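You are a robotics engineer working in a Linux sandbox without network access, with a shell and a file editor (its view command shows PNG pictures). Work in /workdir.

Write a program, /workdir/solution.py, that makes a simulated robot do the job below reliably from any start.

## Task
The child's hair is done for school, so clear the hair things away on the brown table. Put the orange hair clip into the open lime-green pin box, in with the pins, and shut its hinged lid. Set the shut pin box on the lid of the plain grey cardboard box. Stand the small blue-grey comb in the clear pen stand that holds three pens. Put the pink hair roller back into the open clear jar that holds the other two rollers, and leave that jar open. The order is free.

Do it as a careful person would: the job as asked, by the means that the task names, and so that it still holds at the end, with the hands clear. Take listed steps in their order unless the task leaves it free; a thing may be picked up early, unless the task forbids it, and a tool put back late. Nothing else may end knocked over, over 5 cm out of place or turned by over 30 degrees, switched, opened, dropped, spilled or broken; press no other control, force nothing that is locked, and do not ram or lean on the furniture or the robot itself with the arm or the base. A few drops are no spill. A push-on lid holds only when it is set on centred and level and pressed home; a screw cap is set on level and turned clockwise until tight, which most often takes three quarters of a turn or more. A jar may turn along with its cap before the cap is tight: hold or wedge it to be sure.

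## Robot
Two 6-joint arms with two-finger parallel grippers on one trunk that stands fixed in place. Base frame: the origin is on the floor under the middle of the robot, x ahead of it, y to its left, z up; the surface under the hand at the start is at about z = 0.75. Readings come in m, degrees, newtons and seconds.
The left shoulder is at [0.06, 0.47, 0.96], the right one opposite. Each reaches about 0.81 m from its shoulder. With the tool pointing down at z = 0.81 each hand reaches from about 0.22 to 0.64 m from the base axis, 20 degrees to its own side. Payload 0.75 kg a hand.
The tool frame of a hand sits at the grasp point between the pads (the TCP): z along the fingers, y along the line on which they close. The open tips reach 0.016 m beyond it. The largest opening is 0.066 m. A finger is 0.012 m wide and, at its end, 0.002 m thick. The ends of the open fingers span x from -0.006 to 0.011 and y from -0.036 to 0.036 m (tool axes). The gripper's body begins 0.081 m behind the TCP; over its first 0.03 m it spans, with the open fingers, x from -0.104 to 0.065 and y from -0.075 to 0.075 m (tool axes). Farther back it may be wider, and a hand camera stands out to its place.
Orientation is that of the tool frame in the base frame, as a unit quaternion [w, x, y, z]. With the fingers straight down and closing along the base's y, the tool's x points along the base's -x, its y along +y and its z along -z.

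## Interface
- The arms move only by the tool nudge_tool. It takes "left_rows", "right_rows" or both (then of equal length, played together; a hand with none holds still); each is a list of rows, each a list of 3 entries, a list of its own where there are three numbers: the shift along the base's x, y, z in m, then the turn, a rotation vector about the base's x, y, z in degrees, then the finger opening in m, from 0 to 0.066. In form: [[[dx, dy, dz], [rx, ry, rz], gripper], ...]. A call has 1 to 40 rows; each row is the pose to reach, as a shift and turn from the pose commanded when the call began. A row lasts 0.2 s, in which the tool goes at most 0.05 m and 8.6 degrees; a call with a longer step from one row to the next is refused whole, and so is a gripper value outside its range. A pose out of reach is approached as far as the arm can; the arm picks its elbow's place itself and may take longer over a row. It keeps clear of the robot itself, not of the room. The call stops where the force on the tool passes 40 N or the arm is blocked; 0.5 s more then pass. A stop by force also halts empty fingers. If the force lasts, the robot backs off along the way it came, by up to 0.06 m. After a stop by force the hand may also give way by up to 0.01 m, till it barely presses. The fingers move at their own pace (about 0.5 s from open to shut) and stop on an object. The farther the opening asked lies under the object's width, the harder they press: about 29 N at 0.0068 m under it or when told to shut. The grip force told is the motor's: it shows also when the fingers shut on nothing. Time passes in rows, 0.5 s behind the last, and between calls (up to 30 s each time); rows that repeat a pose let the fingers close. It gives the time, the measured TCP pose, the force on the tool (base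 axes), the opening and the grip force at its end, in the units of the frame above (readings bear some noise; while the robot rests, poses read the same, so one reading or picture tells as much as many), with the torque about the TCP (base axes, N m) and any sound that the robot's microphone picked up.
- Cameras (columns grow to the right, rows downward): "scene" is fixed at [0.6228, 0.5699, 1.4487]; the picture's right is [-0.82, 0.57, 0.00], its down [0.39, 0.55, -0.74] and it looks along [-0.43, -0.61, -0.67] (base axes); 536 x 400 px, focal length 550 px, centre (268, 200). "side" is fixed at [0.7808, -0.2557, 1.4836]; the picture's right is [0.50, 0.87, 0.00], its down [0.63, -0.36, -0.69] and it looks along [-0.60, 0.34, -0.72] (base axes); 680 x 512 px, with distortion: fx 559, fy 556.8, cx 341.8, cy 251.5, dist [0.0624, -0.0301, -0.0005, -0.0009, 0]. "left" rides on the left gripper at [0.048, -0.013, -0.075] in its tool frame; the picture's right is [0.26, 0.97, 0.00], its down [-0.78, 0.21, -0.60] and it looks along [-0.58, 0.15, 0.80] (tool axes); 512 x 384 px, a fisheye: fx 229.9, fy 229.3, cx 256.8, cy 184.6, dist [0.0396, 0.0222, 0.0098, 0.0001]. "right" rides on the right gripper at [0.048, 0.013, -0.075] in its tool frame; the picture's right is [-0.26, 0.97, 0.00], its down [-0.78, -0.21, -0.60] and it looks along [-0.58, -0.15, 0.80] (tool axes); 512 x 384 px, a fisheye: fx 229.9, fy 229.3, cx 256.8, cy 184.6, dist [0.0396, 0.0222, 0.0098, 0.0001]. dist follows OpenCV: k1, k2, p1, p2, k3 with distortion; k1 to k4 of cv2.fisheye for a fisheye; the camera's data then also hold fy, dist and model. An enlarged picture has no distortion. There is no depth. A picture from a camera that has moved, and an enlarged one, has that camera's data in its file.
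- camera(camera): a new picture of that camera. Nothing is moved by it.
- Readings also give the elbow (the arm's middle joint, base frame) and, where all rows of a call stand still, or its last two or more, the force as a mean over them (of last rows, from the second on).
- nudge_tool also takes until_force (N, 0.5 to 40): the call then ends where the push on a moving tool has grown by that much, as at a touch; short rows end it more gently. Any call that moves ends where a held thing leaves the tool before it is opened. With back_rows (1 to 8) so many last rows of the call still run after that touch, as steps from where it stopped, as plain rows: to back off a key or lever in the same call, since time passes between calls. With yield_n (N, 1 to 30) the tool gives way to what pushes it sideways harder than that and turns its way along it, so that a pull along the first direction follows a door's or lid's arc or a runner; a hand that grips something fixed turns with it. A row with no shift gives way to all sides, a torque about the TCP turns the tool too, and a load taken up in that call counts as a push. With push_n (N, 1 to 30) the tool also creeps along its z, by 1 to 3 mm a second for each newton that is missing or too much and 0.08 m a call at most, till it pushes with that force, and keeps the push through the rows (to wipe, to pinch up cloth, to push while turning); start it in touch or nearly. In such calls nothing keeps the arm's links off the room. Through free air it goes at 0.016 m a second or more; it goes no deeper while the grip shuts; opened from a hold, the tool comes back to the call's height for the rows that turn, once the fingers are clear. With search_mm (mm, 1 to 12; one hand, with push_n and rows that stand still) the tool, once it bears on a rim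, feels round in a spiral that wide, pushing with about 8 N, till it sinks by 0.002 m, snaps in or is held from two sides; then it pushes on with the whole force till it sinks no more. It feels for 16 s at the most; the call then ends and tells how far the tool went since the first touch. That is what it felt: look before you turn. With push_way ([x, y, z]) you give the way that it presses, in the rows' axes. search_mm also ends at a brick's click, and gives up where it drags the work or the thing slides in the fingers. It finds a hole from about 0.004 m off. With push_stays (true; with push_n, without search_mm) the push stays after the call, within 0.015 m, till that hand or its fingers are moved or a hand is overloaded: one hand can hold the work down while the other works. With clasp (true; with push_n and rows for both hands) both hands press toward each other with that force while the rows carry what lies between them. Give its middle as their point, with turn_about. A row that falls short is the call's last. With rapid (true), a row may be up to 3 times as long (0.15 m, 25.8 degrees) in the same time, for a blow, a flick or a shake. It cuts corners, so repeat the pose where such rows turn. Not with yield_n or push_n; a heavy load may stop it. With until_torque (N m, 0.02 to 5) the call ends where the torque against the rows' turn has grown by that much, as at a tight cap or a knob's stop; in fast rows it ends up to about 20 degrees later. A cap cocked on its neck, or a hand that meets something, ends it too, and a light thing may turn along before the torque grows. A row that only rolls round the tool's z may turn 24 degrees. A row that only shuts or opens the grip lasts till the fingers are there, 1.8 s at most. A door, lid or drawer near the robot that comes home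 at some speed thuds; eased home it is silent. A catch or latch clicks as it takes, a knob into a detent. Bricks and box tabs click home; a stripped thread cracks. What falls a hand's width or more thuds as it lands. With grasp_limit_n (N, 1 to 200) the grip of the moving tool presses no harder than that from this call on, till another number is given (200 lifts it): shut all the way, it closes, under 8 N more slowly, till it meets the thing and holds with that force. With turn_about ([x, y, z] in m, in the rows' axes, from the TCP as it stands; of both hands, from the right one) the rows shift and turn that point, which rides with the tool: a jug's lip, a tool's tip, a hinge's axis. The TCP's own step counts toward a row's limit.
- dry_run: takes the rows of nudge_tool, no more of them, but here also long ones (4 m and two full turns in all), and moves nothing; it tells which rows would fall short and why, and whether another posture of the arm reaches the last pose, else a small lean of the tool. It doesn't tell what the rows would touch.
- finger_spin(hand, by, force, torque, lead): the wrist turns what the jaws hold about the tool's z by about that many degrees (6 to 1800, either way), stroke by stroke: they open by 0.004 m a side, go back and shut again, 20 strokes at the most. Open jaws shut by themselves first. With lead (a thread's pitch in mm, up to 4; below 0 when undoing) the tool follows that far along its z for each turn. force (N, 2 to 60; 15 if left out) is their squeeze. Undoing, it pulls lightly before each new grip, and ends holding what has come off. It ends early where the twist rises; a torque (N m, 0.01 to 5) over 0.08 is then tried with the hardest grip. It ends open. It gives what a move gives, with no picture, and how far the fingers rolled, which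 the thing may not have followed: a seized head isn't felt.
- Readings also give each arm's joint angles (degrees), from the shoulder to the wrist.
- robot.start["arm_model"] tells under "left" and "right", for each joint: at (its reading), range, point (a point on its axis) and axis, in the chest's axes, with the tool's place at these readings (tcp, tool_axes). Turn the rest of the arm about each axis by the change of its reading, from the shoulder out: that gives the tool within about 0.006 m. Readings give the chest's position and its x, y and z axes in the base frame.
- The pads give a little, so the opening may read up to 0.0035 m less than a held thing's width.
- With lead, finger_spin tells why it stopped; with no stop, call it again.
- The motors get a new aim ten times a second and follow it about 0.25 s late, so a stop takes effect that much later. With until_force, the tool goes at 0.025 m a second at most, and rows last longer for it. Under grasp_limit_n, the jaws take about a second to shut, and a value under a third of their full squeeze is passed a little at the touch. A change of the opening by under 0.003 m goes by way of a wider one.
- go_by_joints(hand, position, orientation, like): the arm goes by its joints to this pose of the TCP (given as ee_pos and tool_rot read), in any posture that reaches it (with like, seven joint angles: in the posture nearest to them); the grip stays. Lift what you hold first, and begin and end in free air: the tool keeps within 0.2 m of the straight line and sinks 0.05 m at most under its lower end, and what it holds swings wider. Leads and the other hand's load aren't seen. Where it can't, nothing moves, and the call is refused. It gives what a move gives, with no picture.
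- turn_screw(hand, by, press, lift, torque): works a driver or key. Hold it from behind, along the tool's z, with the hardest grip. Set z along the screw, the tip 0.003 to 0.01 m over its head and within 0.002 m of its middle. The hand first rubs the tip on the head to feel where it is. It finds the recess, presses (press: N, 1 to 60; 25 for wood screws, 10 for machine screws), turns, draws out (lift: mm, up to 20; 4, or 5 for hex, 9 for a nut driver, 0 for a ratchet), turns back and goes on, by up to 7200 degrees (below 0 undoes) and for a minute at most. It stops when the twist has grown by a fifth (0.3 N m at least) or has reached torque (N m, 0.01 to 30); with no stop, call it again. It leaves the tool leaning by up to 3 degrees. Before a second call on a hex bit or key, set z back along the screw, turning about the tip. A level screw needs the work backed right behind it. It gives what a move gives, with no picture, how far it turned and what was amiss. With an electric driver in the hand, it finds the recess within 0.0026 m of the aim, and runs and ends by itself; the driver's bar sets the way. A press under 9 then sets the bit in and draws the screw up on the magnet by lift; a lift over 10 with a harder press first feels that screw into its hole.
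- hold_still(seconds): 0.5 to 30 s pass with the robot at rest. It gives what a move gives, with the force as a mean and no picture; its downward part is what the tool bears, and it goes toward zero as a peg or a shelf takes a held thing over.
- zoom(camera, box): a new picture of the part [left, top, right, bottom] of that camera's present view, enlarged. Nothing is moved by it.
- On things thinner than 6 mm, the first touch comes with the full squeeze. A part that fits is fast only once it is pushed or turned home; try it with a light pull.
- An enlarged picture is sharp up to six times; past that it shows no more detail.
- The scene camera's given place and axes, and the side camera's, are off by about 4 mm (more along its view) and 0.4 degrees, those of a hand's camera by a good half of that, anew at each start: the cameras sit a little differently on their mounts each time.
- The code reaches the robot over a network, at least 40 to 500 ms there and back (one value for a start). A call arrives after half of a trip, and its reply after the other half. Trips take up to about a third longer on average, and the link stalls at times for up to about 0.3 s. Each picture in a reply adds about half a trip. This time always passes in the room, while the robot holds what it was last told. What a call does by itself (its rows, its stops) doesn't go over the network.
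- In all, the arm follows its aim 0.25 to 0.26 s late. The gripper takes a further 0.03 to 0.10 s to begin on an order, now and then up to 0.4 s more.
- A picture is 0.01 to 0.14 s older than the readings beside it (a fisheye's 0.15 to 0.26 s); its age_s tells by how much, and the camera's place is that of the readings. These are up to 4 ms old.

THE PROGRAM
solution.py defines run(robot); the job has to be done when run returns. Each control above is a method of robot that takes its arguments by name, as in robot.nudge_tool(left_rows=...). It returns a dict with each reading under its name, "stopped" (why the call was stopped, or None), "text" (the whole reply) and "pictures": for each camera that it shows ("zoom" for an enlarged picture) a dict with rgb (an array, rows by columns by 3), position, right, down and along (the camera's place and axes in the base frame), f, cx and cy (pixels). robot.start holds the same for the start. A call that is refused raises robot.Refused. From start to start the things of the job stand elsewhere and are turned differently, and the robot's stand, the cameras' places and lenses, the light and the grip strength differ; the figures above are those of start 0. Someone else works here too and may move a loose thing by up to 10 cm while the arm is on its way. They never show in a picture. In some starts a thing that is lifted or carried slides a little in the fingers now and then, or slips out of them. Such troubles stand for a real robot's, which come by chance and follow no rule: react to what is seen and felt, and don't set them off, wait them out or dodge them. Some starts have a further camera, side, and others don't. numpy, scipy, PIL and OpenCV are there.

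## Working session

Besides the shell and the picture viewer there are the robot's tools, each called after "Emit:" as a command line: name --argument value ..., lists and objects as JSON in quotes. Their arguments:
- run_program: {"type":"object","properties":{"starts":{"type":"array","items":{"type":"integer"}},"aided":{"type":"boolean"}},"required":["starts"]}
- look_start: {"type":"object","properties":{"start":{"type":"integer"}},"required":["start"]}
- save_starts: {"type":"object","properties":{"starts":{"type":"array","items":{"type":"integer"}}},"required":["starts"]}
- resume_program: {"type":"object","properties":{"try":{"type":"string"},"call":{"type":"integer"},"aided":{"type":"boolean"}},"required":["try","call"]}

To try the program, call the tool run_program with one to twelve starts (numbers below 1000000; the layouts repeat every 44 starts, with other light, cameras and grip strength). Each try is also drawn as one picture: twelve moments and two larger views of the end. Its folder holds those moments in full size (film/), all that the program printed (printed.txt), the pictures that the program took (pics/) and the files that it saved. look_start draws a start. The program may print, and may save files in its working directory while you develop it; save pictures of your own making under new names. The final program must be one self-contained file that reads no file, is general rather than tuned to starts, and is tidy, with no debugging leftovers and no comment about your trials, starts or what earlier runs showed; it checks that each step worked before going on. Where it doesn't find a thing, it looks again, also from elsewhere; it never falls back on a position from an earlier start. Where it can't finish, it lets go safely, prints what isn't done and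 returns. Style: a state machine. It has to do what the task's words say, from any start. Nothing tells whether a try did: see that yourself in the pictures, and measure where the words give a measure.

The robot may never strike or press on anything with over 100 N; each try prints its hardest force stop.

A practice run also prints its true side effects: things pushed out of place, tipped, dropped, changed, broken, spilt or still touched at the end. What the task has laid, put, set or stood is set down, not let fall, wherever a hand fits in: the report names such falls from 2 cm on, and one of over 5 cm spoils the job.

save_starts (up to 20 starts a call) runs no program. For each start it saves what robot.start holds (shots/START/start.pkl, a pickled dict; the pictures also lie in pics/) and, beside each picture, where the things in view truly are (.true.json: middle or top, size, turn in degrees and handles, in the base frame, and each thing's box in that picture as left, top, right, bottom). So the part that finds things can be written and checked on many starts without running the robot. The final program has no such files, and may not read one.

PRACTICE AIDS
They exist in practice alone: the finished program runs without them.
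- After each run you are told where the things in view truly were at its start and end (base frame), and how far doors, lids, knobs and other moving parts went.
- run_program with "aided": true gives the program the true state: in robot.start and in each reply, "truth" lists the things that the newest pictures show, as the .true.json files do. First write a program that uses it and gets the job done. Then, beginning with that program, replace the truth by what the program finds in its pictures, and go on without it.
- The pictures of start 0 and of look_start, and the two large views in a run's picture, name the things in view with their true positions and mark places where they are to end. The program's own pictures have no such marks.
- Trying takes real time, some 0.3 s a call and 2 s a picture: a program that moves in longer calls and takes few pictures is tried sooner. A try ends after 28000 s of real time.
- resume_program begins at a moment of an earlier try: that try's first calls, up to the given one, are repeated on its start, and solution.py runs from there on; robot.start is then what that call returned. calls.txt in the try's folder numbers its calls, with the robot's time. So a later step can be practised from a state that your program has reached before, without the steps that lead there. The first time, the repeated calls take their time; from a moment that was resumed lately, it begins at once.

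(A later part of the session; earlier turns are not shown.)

```bash
cd /workdir; cat src/10_base.py src/20_view.py
```

```text
"""Clears the hair things away: roller into the jar, comb into the pen stand, clip into the pin box, which is then
shut and set on the grey box.

The hand cameras are placed by matching the table's wood grain to a map made at the start, which also teaches each
arm how far its readings are off. Things are found by fitting their outlines to the pictures. Grasps and places are
chosen by cost, for reach and for room. The state machine at the end of the file runs

    survey -> choose -> pick -> deliver -> verify -> choose -> ... -> finish

with shut and drag in place of pick and deliver where a step needs them, and recover after any trouble.
"""

import copy
import itertools
from collections import Counter, namedtuple

import cv2
import numpy as np
from scipy.linalg import block_diag
from scipy.ndimage import binary_fill_holes, gaussian_filter1d, minimum_filter1d
from scipy.sparse import csr_matrix
from scipy.sparse.csgraph import dijkstra
from scipy.spatial import cKDTree
from scipy.spatial.transform import Rotation

TABLE = 0.75
UP = np.array([0.0, 0.0, 1.0])
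DOWNWARD = np.diag([-1.0, 1.0, -1.0])
RAD = np.pi / 180


class Trouble(Exception):
    """A step did not work out; the state machine decides what to try next."""


# ---------------------------------------------------------------- geometry

def turn(axis, angle):
    """Rotation matrices about coordinate axis 0, 1 or 2, for any array of angles."""
    angle = np.asarray(angle, float)
    i, j = (axis + 1) % 3, (axis + 2) % 3
    R = np.zeros(angle.shape + (3, 3))
    R[..., axis, axis] = 1
    R[..., i, i] = R[..., j, j] = np.cos(angle)
    R[..., j, i] = np.sin(angle)
    R[..., i, j] = -R[..., j, i]
    return R


def from_rotvec(v):
    return Rotation.from_rotvec(v).as_matrix()


def to_rotvec(R):
    return Rotation.from_matrix(R).as_rotvec()


def wrap(angle):
    return (angle + np.pi) % (2 * np.pi) - np.pi


def norm(v):
    return np.linalg.norm(v, axis=-1)


def unit(v):
    return v / (norm(v)[..., None] + 1e-12)


def blur(image, sigma):
    return cv2.GaussianBlur(image, (0, 0), sigma)


def grid(*axes):
    """Every combination of the given values, one a row."""
    return np.stack(np.meshgrid(*axes, indexing="ij"), -1).reshape(-1, len(axes)).astype(float)


class Pose:
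    """A rigid transform, or an array of them."""

    def __init__(self, p=(0, 0, 0), R=np.eye(3)):
        p, R = np.asarray(p, float), np.asarray(R, float)
        shape = np.broadcast_shapes(p.shape[:-1], R.shape[:-2])
        self.p, self.R = np.broadcast_to(p, shape + (3,)), np.broadcast_to(R, shape + (3, 3))

    def __matmul__(self, other):
        return Pose(self.p + (self.R @ other.p[..., None])[..., 0], self.R @ other.R)

    def __getitem__(self, index):
        return Pose(self.p[index], self.R[index])

    def __len__(self):
        return len(self.p)

    def inv(self):
        R = self.R.swapaxes(-1, -2)
        return Pose(-(R @ self.p[..., None])[..., 0], R)

    def apply(self, points):
        return points @ self.R.swapaxes(-1, -2) + self.p[..., None, :]

    def shifted(self, by):
        return Pose(self.p + by, self.R)

    def nudged(self, step):
        """Shifted by step[:3] and turned about its own origin by the rotation vector step[3:]."""
        return Pose(self.p + step[..., :3], from_rotvec(step[..., 3:]) @ self.R)

    def step_to(self, other):
        return np.concatenate([other.p - self.p, to_rotvec(other.R @ self.R.swapaxes(-1, -2))], -1)

    @property
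    def yaw(self):
        return np.arctan2(self.R[..., 1, 0], self.R[..., 0, 0])


def standing(x, y, yaw=0.0, z=TABLE):
    return Pose(np.stack(np.broadcast_arrays(x, y, z), -1), turn(2, yaw))


def upright(pose):
    return abs(pose.R[2, 2]) > 0.7


def pose_spread(metres, degrees):
    """The covariance of a pose that is so uncertain in every direction."""
    return np.diag(np.repeat([metres, degrees * RAD], 3) ** 2)


def kalman(x, P, H, innovation, noise):
    gain = P @ H.T @ np.linalg.inv(H @ P @ H.T + noise)
    P = P - gain @ H @ P
    return x + gain @ innovation, (P + P.T) / 2


# ---------------------------------------------------------------- pictures

class View:
    """A picture with its lens and its camera's pose."""

    def __init__(self, picture):
        self.rgb = picture["rgb"]
        u, _, vt = np.linalg.svd(np.array([picture[k] for k in ("right", "down", "along")], float).T)
        self.pose = Pose(picture["position"], u @ vt)
        self.f = np.array([picture["f"], picture.get("fy", picture["f"])], float)
        self.c = np.array([picture["cx"], picture["cy"]], float) - 0.5
        self.lens = picture.get("model")
        self.k = np.array(picture.get("dist", ()), float)
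        self.hidden = np.zeros(self.rgb.shape[:2], np.uint8)
        self.wood, self.cues = None, {}
        # For a hand's picture: the arm's joint positions, and whether the picture matched the table's map.
        self.q, self.located = None, False

    def at(self, pose):
        view = copy.copy(self)
        view.pose = pose
        return view

    def pixels(self, X):
        """Pixels of points given in the camera's frame."""
        if self.lens == "fisheye":
            r = np.hypot(X[..., 0], X[..., 1]) + 1e-12
            t = np.minimum(np.arctan2(r, X[..., 2]), 1.6)
            u = X[..., :2] * (t * np.polyval(np.r_[self.k[::-1], 1], t * t) / r)[..., None]
        else:
            u = X[..., :2] / np.maximum(X[..., 2:], 1e-4)
            if self.lens:
                k1, k2, p1, p2, k3 = self.k
                x, y = np.clip(u[..., 0], -1.2, 1.2), np.clip(u[..., 1], -1.2, 1.2)
                r2 = x * x + y * y
                g = 1 + r2 * (k1 + r2 * (k2 + r2 * k3))
                u = np.stack([x * g + 2 * p1 * x * y + p2 * (r2 + 2 * x * x),
                              y * g + p1 * (r2 + 2 * y * y) + 2 * p2 * x * y], -1)
        return u * self.f + self.c

    def project(self, points):
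        return self.pixels((points - self.pose.p) @ self.pose.R)

    def sample(self, image, points):
        """The image's values where a 2-d array of world points is seen, zero outside it."""
        px = np.clip(self.project(points), -1e4, 1e4).astype(np.float32)
        return cv2.remap(image, px[..., 0], px[..., 1], cv2.INTER_LINEAR)

    def hide(self, points):
        """Marks the outline of these points as covered."""
        px = self.project(points[(points - self.pose.p) @ self.pose.R[:, 2] > 0.002])
        if len(px) > 2:
            cv2.fillConvexPoly(self.hidden, cv2.convexHull(np.int32(np.clip(px, -3000, 3000))), 1)
        self.cues.pop(View.shown, None)

    def find_wood(self):
        """The table's typical colour in this picture, against which all colours are judged."""
        spots = grid(np.arange(0.25, 0.7, 0.006), np.arange(-0.3, 0.4, 0.006), [TABLE]).reshape(75, -1, 3)
        colours = self.sample(blur(self.rgb, 1) * (1 - self.hidden[..., None]), spots).reshape(-1, 3)
        colours = np.float32(colours[colours.min(1) > 25])
        self.wood = np.float32([125, 97, 82])
        if len(colours) > 50:
            by_redness = colours[np.argsort(colours[:, 0] / colours[:, 1])]
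            self.wood = np.median(by_redness[int(0.55 * len(colours)):int(0.85 * len(colours))], 0)

    def relative(self, smooth=0.6):
        """Red, green and blue, each relative to the table's."""
        if self.wood is None:
            self.find_wood()
        return (blur(self.rgb.astype(np.float32), smooth) + 1) / self.wood

    def tones(self, smooth=0.6):
        """Log brightness, red over green and green over blue."""
        L = np.log(self.relative(smooth))
        return L.mean(-1), L[..., 0] - L[..., 1], L[..., 1] - L[..., 2]

    def shown(self):
        return 1 - cv2.dilate(self.hidden, np.ones((3, 3), np.uint8))

    def cue(self, function):
        """A function of the whole picture, worked out once."""
        if function not in self.cues:
            self.cues[function] = np.float32(function(self))
        return self.cues[function]

    def bare(self):
        """Pixels that look like the bare table."""
        light, rg, gb = self.tones()
        return (light > -0.55) & (light < 0.45) & (rg > -0.16) & (rg < 0.22) & (np.abs(gb) < 0.15) & (self.hidden == 0)


class TableMap:
    """A top view of the table's wood grain; matching a picture to it tells where its camera truly is."""

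    ORIGIN = np.array([0.1, -0.55])
    SHAPE = (850, 1200)
    CELL = 0.001

    def __init__(self):
        self.total = np.zeros(self.SHAPE, np.float32)
        self.weight = np.zeros(self.SHAPE, np.float32)
        self.grain = np.zeros(self.SHAPE, np.float32)
        self.top = np.zeros(self.SHAPE, np.uint8)
        self.random = np.random.default_rng(0)

    def _window(self, view):
        height = view.pose.p[2] - TABLE
        middle = view.pose.p[:2] + view.pose.R[:2, 2] * height
        reach = min(0.1 + 1.2 * height, 0.3 + 0.15 * height)
        low, high = (np.clip((middle + s * reach - self.ORIGIN) / self.CELL, lo, np.array(self.SHAPE) - 60 + lo)
                     .astype(int) // 2 * 2 for s, lo in ((-1, 0), (1, 60)))
        return slice(low[0], high[0]), slice(low[1], high[1])

    @staticmethod
    def _texture(view):
        bare = cv2.erode(view.bare().astype(np.uint8), np.ones((3, 3), np.uint8), borderValue=0)
        grey = np.log(view.rgb.astype(np.float32) @ np.float32([0.4, 0.45, 0.15]) + 5)
        return np.dstack([grey, bare.astype(np.float32)])

    def _cells(self, window):
        xs, ys = (self.ORIGIN[i] + self.CELL * np.arange(window[i].start, window[i].stop) for i in (0, 1))
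        return grid(xs, ys, [TABLE]).reshape(len(xs), len(ys), 3)

    def _flatten(self, view, texture, window):
        """The picture's grain on the map's cells: band-passed, of even contrast, with its weight."""
        points = self._cells(window)
        grey, bare = view.sample(texture, points).transpose(2, 0, 1)
        footprint = ((points - view.pose.p) ** 2).sum(-1) / (view.pose.p[2] - TABLE) / view.f[0]
        mask = ((bare > 0.99) & (footprint < 0.004)).astype(np.float32)
        wide = blur(mask, 5)
        grain = blur(grey * mask, 1) / (blur(mask, 1) + 1e-4) - blur(grey * mask, 5) / (wide + 1e-4)
        mask *= wide > 0.5
        contrast = np.sqrt(blur(grain * grain * mask, 7.5) / (blur(mask, 7.5) + 1e-4) + 0.008 ** 2)
        weight = (mask / (1 + (footprint / 0.0018) ** 2)).astype(np.float32)
        return (np.clip(grain / contrast, -3, 3) * mask).astype(np.float32), weight, points

    def add(self, view):
        grain, weight, points = self._flatten(view, self._texture(view), tuple(slice(0, n) for n in self.SHAPE))
        brown = view.sample(np.float32(view.bare() & (view.tones(1.5)[1] > -0.07)), points) > 0.9
        brown = cv2.morphologyEx(np.uint8(brown & (weight > 0)), cv2.MORPH_OPEN, np.ones((13, 13), np.uint8))
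        _, labels, stats, _ = cv2.connectedComponentsWithStats(brown)
        if len(stats) < 2:
            return
        large = np.isin(labels, 1 + np.flatnonzero(stats[1:, 4] > 0.25 * stats[1:, 4].max()))
        top = cv2.fillConvexPoly(np.zeros(self.SHAPE, np.uint8), cv2.convexHull(cv2.findNonZero(np.uint8(large))), 1)
        cv2.fillConvexPoly(self.top, cv2.convexHull(cv2.findNonZero(self.top | top)), 1)
        weight *= cv2.erode(top, np.ones((7, 7), np.uint8))
        self.total += grain * weight
        self.weight += weight
        self.grain = self.total / (self.weight + 0.1)

    def covers(self, spots, margin):
        """Which spots lie on the table's top, that far from its edge."""
        inside = cv2.distanceTransform(self.top, cv2.DIST_L2, 3) * self.CELL
        i, j = np.clip((spots - self.ORIGIN) / self.CELL, 0, np.array(self.SHAPE) - 1).astype(int).T
        return inside[i, j] > margin

    def _search(self, view, texture, spread):
        """The likeliest camera pose, from the match scores of many small patches."""
        window = self._window(view)
        grain, weight, points = (a[::2, ::2] for a in self._flatten(view, texture, window))
        half, far = 10, 28
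        padded = np.pad(self.grain[::2, ::2], far + half)
        scores, centres = [], []
        for i in range(half, grain.shape[0] - half, half + 2):
            for j in range(half, grain.shape[1] - half, half + 2):
                patch = np.s_[i - half:i + half + 1, j - half:j + half + 1]
                if (weight[patch] > 0).mean() < 0.5:
                    continue
                a, b, size = window[0].start // 2 + i, window[1].start // 2 + j, 2 * (far + half) + 1
                score = cv2.matchTemplate(padded[a:a + size, b:b + size], grain[patch] * weight[patch], cv2.TM_CCORR)
                score[[0, -1]] = score[:, [0, -1]] = 0
                scores.append(cv2.resize(score, None, fx=2, fy=2, interpolation=cv2.INTER_CUBIC))
                centres.append(points[i, j])
        if len(scores) < 8:
            return view.pose
        scores, centres = np.array(scores), np.float32(centres)
        rays = np.float32(centres - view.pose.p).T

        def rate(steps):
            d = np.float32(from_rotvec(steps[:, 3:])) @ rays
            eye = np.float32(view.pose.p + steps[:, :3])
            run = (TABLE - eye[:, 2:]) / np.minimum(d[:, 2], -1e-3)
            u, v = (np.clip((eye[:, k:k + 1] + d[:, k] * run - centres[:, k]) / self.CELL + 2 * far + 1,
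                            0, 4 * far + 1).astype(np.int32) for k in (0, 1))
            return scores[np.arange(len(scores)), u, v].sum(1)

        tries = 6 if np.trace(spread[3:, 3:]) > (1.5 * RAD) ** 2 else 1
        steps = self.random.multivariate_normal(np.zeros(6), spread, (tries, 5000))
        rating, steps = np.concatenate([rate(s) for s in steps]), steps.reshape(-1, 6)
        height = view.pose.p[2] - TABLE
        for keep, kids, scale in ((50 * tries, 20, 1), (25 * tries, 30, 0.7), (10 * tries, 50, 0.4), (10, 100, 0.2)):
            steps = steps[np.argsort(-rating)[:keep]]
            noise = self.random.normal(size=(keep, kids, 6)) * [0.002, 0.002, 0.003, 0.012, 0.012, 0.012] * scale
            noise[..., :2] += noise[..., [4, 3]] * [0.9 * height, -0.9 * height]
            noise[:, 0] = 0
            steps = steps[:, None] + noise
            rating = rate(steps.reshape(-1, 6)).reshape(keep, kids)
            steps, rating = steps[np.arange(keep), rating.argmax(1)], rating.max(1)
        return view.pose.nudged(steps[rating.argmax()])

    def _equations(self, grain, known, weight, points, eyes):
        """The normal equations for the moves of the cameras at these places that make two top views agree."""
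        agree = blur(grain * known, 8) / np.sqrt(blur(grain * grain, 8) * blur(known * known, 8) + 1e-3)
        w = weight * cv2.erode(np.uint8(weight > 0), np.ones((3, 3), np.uint8)) * np.clip(agree, 0, 1) ** 2
        use = w > 0.01
        use[1::2] = False
        (gx, gy), columns = (g[use] / self.CELL for g in np.gradient((known + grain) / 2)), []
        for sign, d in zip((1, -1), points[use] - np.array(eyes)[:, None]):
            g = sign * np.stack([gx, gy, -(gx * d[:, 0] + gy * d[:, 1]) / d[:, 2]], -1)
            columns += [g, np.cross(d, g)]
        slopes = np.hstack(columns)
        weighted = slopes.T * w[use] / 4 * (use.sum() >= 1000)
        return weighted @ slopes, weighted @ (grain - known)[use]

    def _align(self, view, texture):
        """Dense alignment; gives the pose, its covariance and how well the grain agrees."""
        window = self._window(view)
        known, trust = self.grain[window], self.weight[window] / (self.weight[window] + 0.3)
        for _ in range(10):
            grain, weight, points = self._flatten(view, texture, window)
            H, pull = self._equations(grain, known, weight * trust, points, [view.pose.p])
            if np.linalg.eigvalsh(H)[0] <= 0:
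                return view.pose, None, 0.0
            step = np.linalg.solve(H, pull)
            view = view.at(view.pose.nudged(step))
            if norm(step[:3]) < 2e-4 and norm(step[3:]) < 1e-3:
                break
        w = weight * (trust > 0.2)
        match = (grain * known * w).sum() / np.sqrt((grain * grain * w).sum() * (known * known * w).sum() + 1e-9)
        return view.pose, np.linalg.inv(H), match

    def adjust(self, views, expected, spread):
        """Moves all the cameras, from poses expected with this joint covariance, until their pictures agree."""
        x, y, width, height = cv2.boundingRect(self.top)
        window, textures = np.s_[y:y + height, x:x + width], [self._texture(view) for view in views]
        top, points = cv2.erode(self.top, np.ones((7, 7), np.uint8))[window], self._cells(window)
        for _ in range(12):
            layers = [self._flatten(view, texture, window)[:2] for view, texture in zip(views, textures)]
            H = np.linalg.inv(spread)
            pull = H @ np.concatenate([view.pose.step_to(pose) for view, pose in zip(views, expected)])
            for (i, (grain, weight)), (j, (known, trust)) in itertools.combinations(enumerate(layers), 2):
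                both = np.r_[6 * i:6 * i + 6, 6 * j:6 * j + 6]
                part, tug = self._equations(grain, known, top * weight * trust / (weight + trust + 1e-6), points,
                                            [views[i].pose.p, views[j].pose.p])
                H[np.ix_(both, both)] += part
                pull[both] += tug
            steps = np.linalg.solve(H, pull).reshape(-1, 6)
            for view, step in zip(views, steps):
                view.pose = view.pose.nudged(step)
            if np.abs(steps[:, :3]).max() < 0.0003:
                break

    def locate(self, view, spread):
        """The camera's true pose and its covariance, or None where the grain doesn't match."""
        texture = self._texture(view)
        best = (None, None, 0.45)
        for widen in (1.5, 2.5, 4):
            rough = self._search(view, texture, widen * (spread + pose_spread(0.001, 0.3)))
            found = self._align(view.at(rough), texture)
            if found[2] > best[2]:
                best = found
            if best[2] > 0.6:
                break
        return None if best[0] is None else best[:2]
```

```bash
cd /workdir; cat src/30_arm.py src/40_things.py
```

```text
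# ---------------------------------------------------------------- arms

# A hand's frame has the tool's axes and its origin midway between the fingertips.
TIPS = Pose([0.003, 0, 0.016])
FULLY_OPEN, FIRST_TOUCH, SQUEEZE = 0.066, 2, 20
# An upward force, and a lag behind its aim, that are more than the joints' friction gives a sinking hand.
BEARING, HELD_BACK = 9, 0.014

# A finger by distance from its tip: half its width, and its inner and outer face beyond half the opening.
FINGER = np.array([[0.0, 0.0052, 0.0, 0.0023], [0.01, 0.0083, 0.0007, 0.007], [0.03, 0.0145, 0.002, 0.0165],
                   [0.05, 0.0205, 0.003, 0.025], [0.062, 0.026, 0.003, 0.027], [0.1, 0.026, 0.003, 0.027]])
TIP_OUTLINE = np.array([[0.0109, 0.0166, -0.03], [0.0052, 0.0023, 0], [0.0052, 0, 0], [-0.0045, 0, 0],
                        [-0.0147, 0.0027, -0.03]])

# How an arm's errors wander while a joint turns by 15 degrees.
DRIFT = np.diag(np.r_[[0.12 * RAD] * 6, [0.0004] * 3, np.zeros(11)] ** 2)

# In an arm with a straighter elbow than this, friction alone reads as a large force while shoulder and elbow turn
# against each other.
STRETCHED = 48 * RAD


def bent(q, least):
    """Joint positions drawn in towards the shoulder until the elbow is bent by at least so much."""
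    return q + np.maximum(least - q[..., 2:3], 0) * [0, -0.43, 1, 0, -0.57, 0]


def unstretched(path):
    """The path, continued until the arm is no longer stretched: up by the shoulder, then down by the elbow."""
    last, lack = path[-1], STRETCHED - path[-1, 2]
    if lack <= 0:
        return path
    lifted = last + [0, -0.43 * lack - 0.01, -0.005, 0, 0.43 * lack, 0]
    return np.vstack([path, np.linspace(last, lifted, 5)[1:], np.linspace(lifted, bent(last, STRETCHED), 6)[1:]])


def strain(q):
    """The cost of a stretched arm."""
    return 3 * np.clip((STRETCHED + 8 * RAD - q[..., 2]) / (20 * RAD), 0, None) ** 2


class Arm:
    """One arm: its kinematics, what its joints' friction does, and how far its readings are off."""

    def __init__(self, robot, name):
        self.robot, self.name = robot, name
        model = robot.start["arm_model"][name]
        point = np.array(model["point"])
        self.shoulder = point[1] + robot.start["chest position"]
        upper = point[3] - point[1]
        self.lengths = norm(upper), norm(point[5] - point[3]), norm(np.array(model["tcp"]) - point[5])
        self.crook = np.arctan2(norm(upper[:2]), upper[2]) - model["at"][1] * RAD
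        low, high = np.array(model["range"])[[0, 1, 3, 4, 5, 6]].T
        self.low = np.maximum(low + 4, [-180, -180, 29, -180, 12, -180]) * RAD
        self.high = (high - [4, 2.5, 25, 4, 4, 4]) * RAD
        self.clicked = False
        self.read(robot.start)
        self.asked = min(self.opening, FULLY_OPEN)
        self.mount = (self.reading @ TIPS).inv() @ View(robot.start["pictures"][name]).pose

        # Friction: a joint's aim leads it the way it last moved, and must cross a dead band to turn it round.
        self.band = np.array([0.13, 1.3, 0.38, 0.13, 0.2, 0.15]) * RAD
        self._assume_rest(np.array([0, 0.6, 0, 0, 0, 0]))

        # Joint offsets (6), the map's frame against the base (6), the camera's mount (6), sag (2).
        self.errors = np.zeros(20)
        self.error_cov = np.diag(np.r_[[3 * RAD] * 6, [0.006] * 3, [0.4 * RAD] * 3,
                                       [0.0025] * 3, [0.25 * RAD] * 3, [1.5 * RAD] * 2] ** 2)
        tcp = self._slopes(lambda e: self.true_pose(self.q, e))[:3] * (np.arange(20) < 6)
        self.errors, self.error_cov = kalman(self.errors, self.error_cov, tcp, np.zeros(3), 0.006 ** 2 * np.eye(3))
        self.first_guess = self.errors, self.error_cov

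    def read(self, reply):
        w, x, y, z = reply[self.name + "_tool_rot"]
        self.reading = Pose(reply[self.name + "_ee_pos"], Rotation.from_quat([x, y, z, w]).as_matrix())
        self.q = self.inverse(self.reading)
        self.opening, self.squeeze = reply[self.name + "_opening"], reply[self.name + "_grip_force"]
        self.push = reply[self.name + "_wrist_force"][2]
        self.clicked = self.clicked or "click" in str(reply.get("heard"))

    # Kinematics of the TCP, in the robot's own frame.

    def _links(self, q):
        swing = turn(2, q[..., 0])
        upper, fore = swing @ turn(1, q[..., 1] + self.crook), swing @ turn(1, q[..., 1] + q[..., 2])
        return upper, fore, fore @ turn(2, q[..., 3]) @ turn(1, q[..., 4]) @ turn(2, q[..., 5])

    def forward(self, q):
        links = self._links(q)
        return Pose(self.shoulder + sum(n * M[..., 2] for n, M in zip(self.lengths, links)), links[2])

    def skeleton(self, q):
        """Shoulder, elbow, wrist and TCP."""
        steps = [n * M[..., 2] for n, M in zip(self.lengths, self._links(q))]
        return self.shoulder + np.cumsum(np.stack([0 * steps[0]] + steps, -2), -2)

    def inverse(self, pose):
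        a, b, c = self.lengths
        wrist = pose.p - c * pose.R[..., 2] - self.shoulder
        bend = np.arccos(np.clip((norm(wrist) ** 2 - a * a - b * b) / (2 * a * b), -1, 1))
        lean = np.arctan2(norm(wrist[..., :2]), wrist[..., 2]) - np.arctan2(b * np.sin(bend), a + b * np.cos(bend))
        swing = np.arctan2(wrist[..., 1], wrist[..., 0])
        W = (turn(2, swing) @ turn(1, lean + bend)).swapaxes(-1, -2) @ pose.R
        return np.stack([swing, lean - self.crook, bend + self.crook, np.arctan2(W[..., 1, 2], W[..., 0, 2]),
                         np.arccos(np.clip(W[..., 2, 2], -1, 1)), np.arctan2(W[..., 2, 1], -W[..., 2, 0])], -1)

    def slack(self, q):
        """How far the joints are from their limits, a straight elbow and a straight wrist; below 0 is out."""
        return np.minimum(q - self.low, self.high - q).min(-1)

    # The hand's true pose, in the map's frame.

    def _load(self, q):
        """Gravity's pull on each joint, about 1 in a middling posture."""
        upper, fore = np.sin(q[..., 1] + self.crook), np.sin(q[..., 1] + q[..., 2])
        return np.stack(np.broadcast_arrays(0, upper + 0.6 * fore, fore, 0, 0, 0), -1)

    def _offsets(self, q, errors):
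        return errors[:6] + (self._load(q) - 1) * np.r_[0, errors[18:], 0, 0, 0]

    @staticmethod
    def _map_frame(errors):
        middle = Pose([0.45, 0, TABLE])
        return middle.nudged(errors[6:12]) @ middle.inv()

    def true_pose(self, q, errors=None):
        errors = self.errors if errors is None else errors
        return self._map_frame(errors) @ self.forward(q + self._offsets(q, errors)) @ TIPS

    def joints_for(self, pose):
        q = self.inverse(self._map_frame(self.errors).inv() @ pose @ TIPS.inv())
        return q - self._offsets(q, self.errors)

    def raised(self, q, rise, slant=0):
        """Joint positions on the hand's way up, at first on a slant, as nearly as the joints allow."""
        heights = np.linspace(0, rise, 2 + int(rise / 0.014))[:, None]
        path = self.joints_for(self.true_pose(q).shifted(heights * UP + np.minimum(heights, 0.05) * slant))
        path = bent(np.where(np.abs(path - q).max(0) < 1.2, path, q), min(q[2] - 0.5 * RAD, STRETCHED))
        return np.clip(path, np.minimum(self.low, q), np.maximum(self.high, q))

    @property
    def pose(self):
        return self.true_pose(self.q)

    def lens_pose(self, errors=None):
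        """The camera's pose in the hand's frame."""
        return self.mount.nudged((self.errors if errors is None else errors)[12:18])

    def camera(self, q, errors=None):
        return self.true_pose(q, errors) @ self.lens_pose(errors)

    def _slopes(self, pose_of):
        here = pose_of(self.errors)
        return np.array([here.step_to(pose_of(self.errors + e)) for e in 1e-5 * np.eye(20)]).T / 1e-5

    def hide_in(self, view):
        """Marks what this arm covers in a fixed camera's picture."""
        joints, cube = self.skeleton(self.q), grid(*[[-1, 1]] * 3)
        for a, b in zip(joints[:2], joints[1:]):
            view.hide(np.vstack([a + 0.05 * cube, b + 0.05 * cube]))
        view.hide(self.pose.apply(np.vstack([cube * [0.085, 0.075, 0.05] + [-0.03, 0, -0.15],
                                             cube * [0.015, 0.045, 0.005], cube * 0.04 + [0, 0, -0.22]])))

    def hide_fingers(self, view):
        """Marks what the fingers and their rail cover in this hand's own picture."""
        own = view.at(self.lens_pose())
        back, half, inner, outer = np.array([np.interp(np.arange(0, 0.1, 0.005), FINGER[:, 0], c) for c in FINGER.T])
        for side in (-1, 1):
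            own.hide(np.vstack([np.stack([s * (x + 0.0004), side * (self.opening / 2 + y), 0.0004 - back], -1)
                                for s in (-1, 1) for x, y in ((half, inner), (0.003 + 0.55 * half, outer))]))
        rows, columns = np.indices(view.hidden.shape)
        view.hidden[(rows > 0.8 * len(rows)) | (np.hypot(columns - view.c[0], rows - view.c[1]) > 1.1 * view.f[0])] = 1

    def find_fingertips(self, views):
        """Learns how the camera sits on its mount from the outline of the fully open fingers."""
        red, _, blue = np.mean([v.rgb for v in views], 0, dtype=np.float32).transpose(2, 0, 1)
        backdrop = blur(np.minimum(red + 1.5 * np.abs(red - blue), 190), 0.7)
        own, shift = views[0].at(self.lens_pose()), np.zeros(3)
        for span, count in ((0.007, 19), (0.001, 7), (0.0003, 7)):
            shifts = shift + grid(*[np.linspace(-span, span, count)] * 3)
            contrast = 0
            for side, (start, points) in itertools.product((1, -1), ((0, 16), (2, 6), (3, 16))):
                ends = (TIP_OUTLINE[start:start + 2] + [0, FULLY_OPEN / 2, 0]) * [1, side, 1]
                px = np.float32(own.project(np.linspace(*ends, points + 2)[1:-1] - shifts[:, None]))
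                out = np.float32(side * unit(px[:, -1:] - px[:, :1])[..., ::-1] * [-1, 1])
                outside, inside = (cv2.remap(backdrop, px + s * out, None, cv2.INTER_LINEAR) for s in (1, -1))
                contrast = contrast + (outside - inside).sum(1)
            shift = shifts[contrast.argmax()]
        H = self._slopes(lambda e: self.lens_pose(e).inv())[:3]
        self.errors, self.error_cov = kalman(self.errors, self.error_cov, H, -shift @ own.pose.R,
                                             0.0004 ** 2 * np.eye(3))

    def _camera_slopes(self, q):
        return self._slopes(lambda e: self.camera(q, e))

    def unlearn(self, views):
        """Forgets all but the mount; gives where these pictures' cameras are then expected, with slopes and noise."""
        learnt = self.errors
        poses, slopes = [self.camera(v.q) for v in views], [self._camera_slopes(v.q) for v in views]
        self.errors, self.error_cov = self.first_guess
        self.find_fingertips(views)
        return ([pose.nudged(H @ (self.errors - learnt)) for pose, H in zip(poses, slopes)], np.vstack(slopes),
                block_diag(*[2 * H @ DRIFT @ H.T + pose_spread(0.0005, 0.06) for H in slopes]))

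    def is_plausible(self):
        guess, spread = self.first_guess
        return (np.abs(self.errors - guess) < 5 * np.sqrt(np.diag(spread))).all()

    def locate(self, view, table):
        """Finds the true pose of this hand's picture on the map and learns the arm's errors from it."""
        self.reading = view.pose @ (TIPS @ self.mount).inv()
        view.q = self.q = self.inverse(self.reading)
        self.hide_fingers(view)
        H, before = self._camera_slopes(self.q), self.errors
        found = table.locate(view.at(self.camera(self.q)), H @ self.error_cov @ H.T)
        if found:
            for _ in range(2):
                H = self._camera_slopes(self.q)
                miss = self.camera(self.q).step_to(found[0]) + H @ (self.errors - before)
                self.errors, cov = kalman(before, self.error_cov, H, miss, found[1] + pose_spread(0.0002, 0.06))
            self.error_cov = cov
        view.pose = self.camera(self.q)
        return found is not None

    # Moving.

    def _without_droop(self, q):
        return q - self._load(q) * np.array([0, 1.2, 0.4, 0, 0, 0]) * RAD

    def _assume_rest(self, way):
        self.way, self.lead = way, way * self.band
        self.aim = self.forward(self._without_droop(self.q) + self.lead)

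    def _send(self, aims, **options):
        """Plays the joints' aims as rows, in as many calls as that takes; gives why it stopped, if it did."""
        poses = self.forward(np.array(aims))
        index = 0
        while index < len(poses):
            rows, last = [], np.zeros(6)
            while index < len(poses) and len(rows) < 36 and norm(last[3:]) < 110 * RAD:
                step = self.aim.step_to(poses[index])
                parts = int(max(norm(step[:3] - last[:3]) / 0.048, norm(step[3:] - last[3:]) / (8.2 * RAD))) + 1
                rows += list(np.linspace(last, step, parts + 1)[1:])
                last, index = step, index + 1
            rows = [[r[:3].tolist(), (r[3:] / RAD).tolist(), self.asked] for r in rows]
            reply = self.robot.nudge_tool(**{self.name + "_rows": rows}, **options)
            self.read(reply)
            self.aim = poses[index - 1]
            if reply["stopped"]:
                return reply["stopped"]
        return None

    def follow(self, path, touching=False, retries=4):
        """Runs through joint positions, with the aims leading by as much as friction holds the joints back."""
        start = self.q
        way, last, aims = self.way, start, []
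        for q in path:
            moves = np.abs(q - last) > 0.05 * RAD
            way, last = np.where(moves, np.sign(q - last), way), np.where(moves, q, last)
            aims.append(self._without_droop(q) + self.lead + (way - self.way) * self.band)
        stopped = self._send(aims)
        travel = np.minimum(np.abs(self.q - start) / (15 * RAD), 3)
        self.error_cov = self.error_cov + DRIFT * np.r_[travel, [travel.max()] * 14]
        if stopped:
            self._assume_rest(np.zeros(6))
            if "force" in stopped and self.q[2] < STRETCHED + 4 * RAD and retries and not touching:
                return self.follow(path[norm(path - self.q).argmin():], retries=retries - 1)
            raise Trouble(f"the {self.name} arm stopped: {stopped}")
        self.way, self.lead = way, aims[-1] - self._without_droop(path[-1] if touching else self.q)

    def line_to(self, goal, speed=0.012):
        """The joint positions along a straight line; speed is in metres a row."""
        step = self.pose.step_to(goal)
        count = int(max(norm(step[:3]) / speed, norm(step[3:]) / (5 * RAD))) + 1
        return self.joints_for(self.pose.nudged(np.linspace(0, 1, count + 1)[1:, None] * step))

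    def move(self, goal, speed=0.012, within=None, touching=False):
        """Goes straight to the goal; with within, corrects until it is that near, height counting half."""
        path = self.line_to(goal, speed)
        if self.slack(path).min() < min(-2 * RAD, self.slack(self.q) - RAD):
            raise Trouble(f"the {self.name} arm can't reach along that line")
        self.follow(path, touching)
        for _ in range(4 if within else 0):
            if norm((goal.p - self.pose.p) * [1, 1, 0.5]) < within:
                break
            self.follow(self.line_to(goal, 0.002))

    def grip(self, opening, force=SQUEEZE):
        """Sets the fingers and waits for them; gives the opening that they reach."""
        self.asked = float(np.clip(opening, 0, FULLY_OPEN))
        rows = [[[0, 0, 0], [0, 0, 0], self.asked]] * 3
        for _ in range(2):
            reply = self.robot.nudge_tool(**{self.name + "_rows": rows}, grasp_limit_n=force)
            self.read(reply)
            if not reply["stopped"]:
                break
            self._assume_rest(np.zeros(6))
        return self.opening

    def open(self):
        if self.asked < FULLY_OPEN:
            self.grip(FULLY_OPEN)

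    def take(self):
        """Closes gently and then firmly, waiting longer if the squeeze is slow to come; gives the opening."""
        self.grip(0, FIRST_TOUCH)
        self.grip(0)
        return self.opening if self.squeeze > 0.7 * SQUEEZE else self.grip(0)

    def release(self, opening, way_out):
        """Opens the fingers; where they jam in a holder, and so would lift it, they come out a little first."""
        self.grip(opening)
        for _ in range(3):
            if self.opening < self.asked - 0.0006:
                self.grip(self.opening - 0.0025)
                self.move(self.pose.shifted(0.004 * way_out), 0.002)
                self.grip(opening)

    def ease(self):
        """Stops pressing, without leaving what the hand bears on."""
        self.move(self.pose, touching=True)

    def touch_down(self, start, farthest):
        """Sinks from the start in short moves until the hand or its load bears on something; tells whether it does."""
        bearing = max(self.push + 2.5, BEARING)
        for depth in np.arange(0.0025, farthest, 0.0025):
            self.move(start.shifted(-depth * UP), touching=True)
            if self.push > bearing or self.pose.p[2] > start.p[2] - depth + HELD_BACK:
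                return True
        return False
# ---------------------------------------------------------------- the things: their shapes and how they look

def outline(length, width, radius, z):
    """A level rounded rectangle, centred, its length along x."""
    angles = (np.arange(4)[:, None] + np.linspace(0, 1, 5)).ravel() * np.pi / 2
    corners = np.repeat([[1, 1], [-1, 1], [-1, -1], [1, -1]], 5, 0) * [length / 2 - radius, width / 2 - radius]
    return np.c_[corners + radius * np.c_[np.cos(angles), np.sin(angles)], np.full(20, z)]


def circle(radius, z):
    return outline(2 * radius, 2 * radius, radius, z)


def prism(length, width, radius, low, high):
    return np.vstack([outline(length, width, radius, z) for z in (low, high)])


def walls(solid, spacing=0.004):
    """Points on a prism's walls, closest together under its top."""
    loops = [np.vstack([loop, loop[:1]]) for loop in np.split(solid, 2)]
    run = np.r_[0, np.cumsum(norm(np.diff(loops[1], axis=0)) + 1e-9)]
    low, high = (np.stack([np.interp(np.arange(0, run[-1], spacing), run, c) for c in loop.T], -1) for loop in loops)
    shares = np.linspace(0, 1, 2 + int(norm(high[0] - low[0]) / 0.014))[:, None, None] ** 1.3
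    return (high + shares * (low - high)).reshape(-1, 3)


def block(solid, spacing=0.004):
    """Points on a prism's walls and top."""
    top = solid[20:]
    inner = [walls(np.tile(top.mean(0) + (top - top.mean(0)) * k, (2, 1)), 2 * spacing) for k in (0.7, 0.35)]
    return np.unique(np.vstack([walls(solid, spacing), *inner]), axis=0)


def greenness(view):
    r, g, b = view.relative().transpose(2, 0, 1)
    return np.clip(np.minimum(g - b, 2.5 * (g - r) + 0.3) - 0.12, 0, None) * max(view.wood[1] / 110, 1)


def orangeness(view):
    """Brightness counts too, since orange washes out to a pale yellow in strong light."""
    light, rg, gb = view.cue(View.tones)
    return 2 * np.clip(np.minimum(gb + 0.4 * np.clip(light, -0.3, 0.6) - 0.1, 2 * (rg + 0.3)), 0, 0.5)


def warmth(view):
    r, g, b = view.relative().transpose(2, 0, 1)
    return 0.6 * (2.3 * r - g - b) + 1.5 * view.cue(orangeness)


def blueness(view):
    """White counts against it, since glare is bluer than wood too."""
    light, rg, gb = view.cue(View.tones)
    glare = np.clip(light - 0.3, 0, 1) + np.clip(blur(np.float32(view.rgb[..., 1]), 0.6) - 170, 0, None) / 57
    return 5 * np.clip(np.minimum(-gb, -1.5 * rg), -0.1, 0.5) - glare


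def deep_blue(view):
    _, rg, gb = view.cue(View.tones)
    return (gb < -0.2) & (rg < -0.19)


def pinkness(view):
    """Pale pink only: a deep or dark pink doesn't count."""
    light, rg, gb = view.cue(View.tones)
    return 0.5 * light + 4 * np.clip(np.min([0.5 * light, 0.05 - gb, gb + 0.45, 0.1 - rg, 2 * (rg + 0.35)], 0), 0, 0.25)


def paleness(view):
    light, rg, _ = view.cue(View.tones)
    return light + 2 * np.clip(-rg, 0, 0.3)


def brightness(view):
    return view.cue(View.tones)[0]


def haze(view):
    light, rg, _ = view.cue(View.tones)
    return light + 8 * np.clip(-rg, -0.1, 0.25)


class Shape:
    """A thing's model, with its origin under its middle.

    The cue is high on the thing and low around it. Solids are convex and known by their silhouettes; rims are
    level loops, with the sign of the cue's step from outside to inside; a lid is solids that swing on the hinge.
    The body is points on its surface.
    It looks the same after a turn by 1 / turns of a circle; 0 stands for a round thing.
    """

    def __init__(self, cue, solids=(), rims=(), body=None, turns=2, lid=()):
        self.cue, self.solids, self.rims, self.turns, self.lid = cue, list(solids), list(rims), turns, lid
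        self.points = walls(solids[0]) if body is None else body
        self.girth = np.ptp(self.points[:, :2], axis=0).min() / 2

    def parts(self, angle):
        return self.solids + [swung(part, angle) for part in self.lid] + [rim for rim, _ in self.rims]

    def body(self, angle=0.0):
        return np.vstack([self.points, swung(LID_BODY, angle)]) if self.lid else self.points


def swung(points, angle):
    """Points of the pin box's lid, given from its hinge, with the lid open by the angle."""
    return Pose(HINGE, turn(0, -angle)).apply(points)


HINGE = np.array([0, 0.030, 0.02])
BOX_HEIGHT, BOX_FLOOR, SHUT_HEIGHT, AJAR = 0.02, 0.004, 0.0267, 5 * RAD
BOX = prism(0.0625, 0.0557, 0.0078, 0, BOX_HEIGHT)
LID = prism(0.064, 0.057, 0.0078, 0.001, 0.0067) - [0, 0.0306, 0]
TAB = prism(0.018, 0.007, 0.0005, 0.001, 0.0035) - [0, 0.061, 0]
BARREL = prism(0.04, 0.004, 0.0005, -0.002, 0.002)
LID_BODY = np.vstack([block(LID), walls(TAB, 0.002), grid([-0.005, 0, 0.005], [-0.06], [-0.006, -0.002])])
CLIP_JAW = np.array([[x, side * y, z] for side in (1, -1)
                     for x, y, z in ((-0.0245, 0.0066, 0.012), (0, 0.0066, 0.0075), (0.025, 0.0055, 0.0025))])
COMB_LENGTH, COMB_WIDTH, COMB_THICKNESS = 0.0977, 0.0288, 0.003
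GREY_BOX_HEIGHT = 0.063
ROLLER_RADIUS, ROLLER_HEIGHT = 0.011, 0.06
ROLLER = prism(0.022, 0.022, ROLLER_RADIUS, 0, ROLLER_HEIGHT)
RING = [(circle(0.0114, ROLLER_HEIGHT), 1), (circle(0.008, ROLLER_HEIGHT), -1)]
JAR_HEIGHT, JAR_FLOOR = 0.089, 0.004
STAND_SIDE, STAND_HEIGHT, STAND_FLOOR = 0.0687, 0.077, 0.003
DIVIDERS = [prism(0.002, 0.064, 0, STAND_FLOOR, 0.07) + [0.003, 0, 0],
            prism(0.035, 0.002, 0, STAND_FLOOR, 0.07) + [-0.0145, 0.0155, 0]]

# The red, the orange and the lilac pen: how well a colour fits, and from what height up it has that colour.
PEN_LENGTH, PEN_RADIUS = 0.133, 0.0042
PEN_COLOURS = ((lambda rg, gb: 2 * np.minimum(rg - 0.3, 1 - 4 * gb), 0.088),
               (lambda rg, gb: 5 * np.minimum(rg + 0.05, gb), 0.088),
               (lambda rg, gb: 14 * np.min([-gb - 0.05, rg - gb + 0.04, 0.1 - rg], 0), 0.0))

SHAPES = {
    "pin box": Shape(greenness, [BOX], turns=1, lid=[LID, TAB, BARREL],
                     body=np.vstack([walls(BOX), walls(prism(0.0575, 0.051, 0.0055, 0.01, BOX_HEIGHT), 0.003)])),
    "clip": Shape(warmth, [np.vstack([outline(0.05, 0.0115, 0.0005, 0), CLIP_JAW])], turns=1,
                  body=walls(prism(0.05, 0.012, 0.0005, 0, 0.008), 0.003)),
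    "comb": Shape(blueness, [prism(COMB_LENGTH, COMB_WIDTH, 0.001, 0, COMB_THICKNESS)]),
    "grey box": Shape(paleness, rims=[(outline(0.092, 0.072, 0.001, GREY_BOX_HEIGHT), 1)],
                      body=block(prism(0.092, 0.072, 0.001, 0, GREY_BOX_HEIGHT), 0.008)),
    "roller": Shape(pinkness, [ROLLER], turns=0, body=walls(ROLLER, 0.003)),
    "lying roller": Shape(pinkness, rims=[(outline(ROLLER_HEIGHT, 0.024, 0.001, ROLLER_RADIUS), 1)], body=ROLLER),
    "ring": Shape(brightness, rims=RING, turns=0, body=walls(ROLLER, 0.003)),
    "other ring": Shape(brightness, rims=[(rim * [1, 1, 0], sign) for rim, sign in RING], turns=0, body=ROLLER),
    "jar": Shape(haze, [np.vstack([circle(0.0335, 0), circle(0.0325, 0.088)])], turns=0,
                 body=np.vstack([walls(prism(0.067, 0.067, 0.0335, 0, JAR_HEIGHT), 0.008),
                                 walls(prism(0.061, 0.061, 0.0305, 0.08, JAR_HEIGHT), 0.003)])),
    "stand": Shape(haze, [prism(STAND_SIDE, STAND_SIDE, 0.003, 0, STAND_HEIGHT)], turns=4,
                   body=np.vstack([walls(prism(STAND_SIDE, STAND_SIDE, 0.003, 0, STAND_HEIGHT), 0.008),
                                   walls(prism(0.0637, 0.0637, 0.001, 0.075, STAND_HEIGHT), 0.003)])),
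    "dividers": Shape(haze, DIVIDERS, turns=1, body=np.vstack([walls(d, 0.003) for d in DIVIDERS])),
}
```

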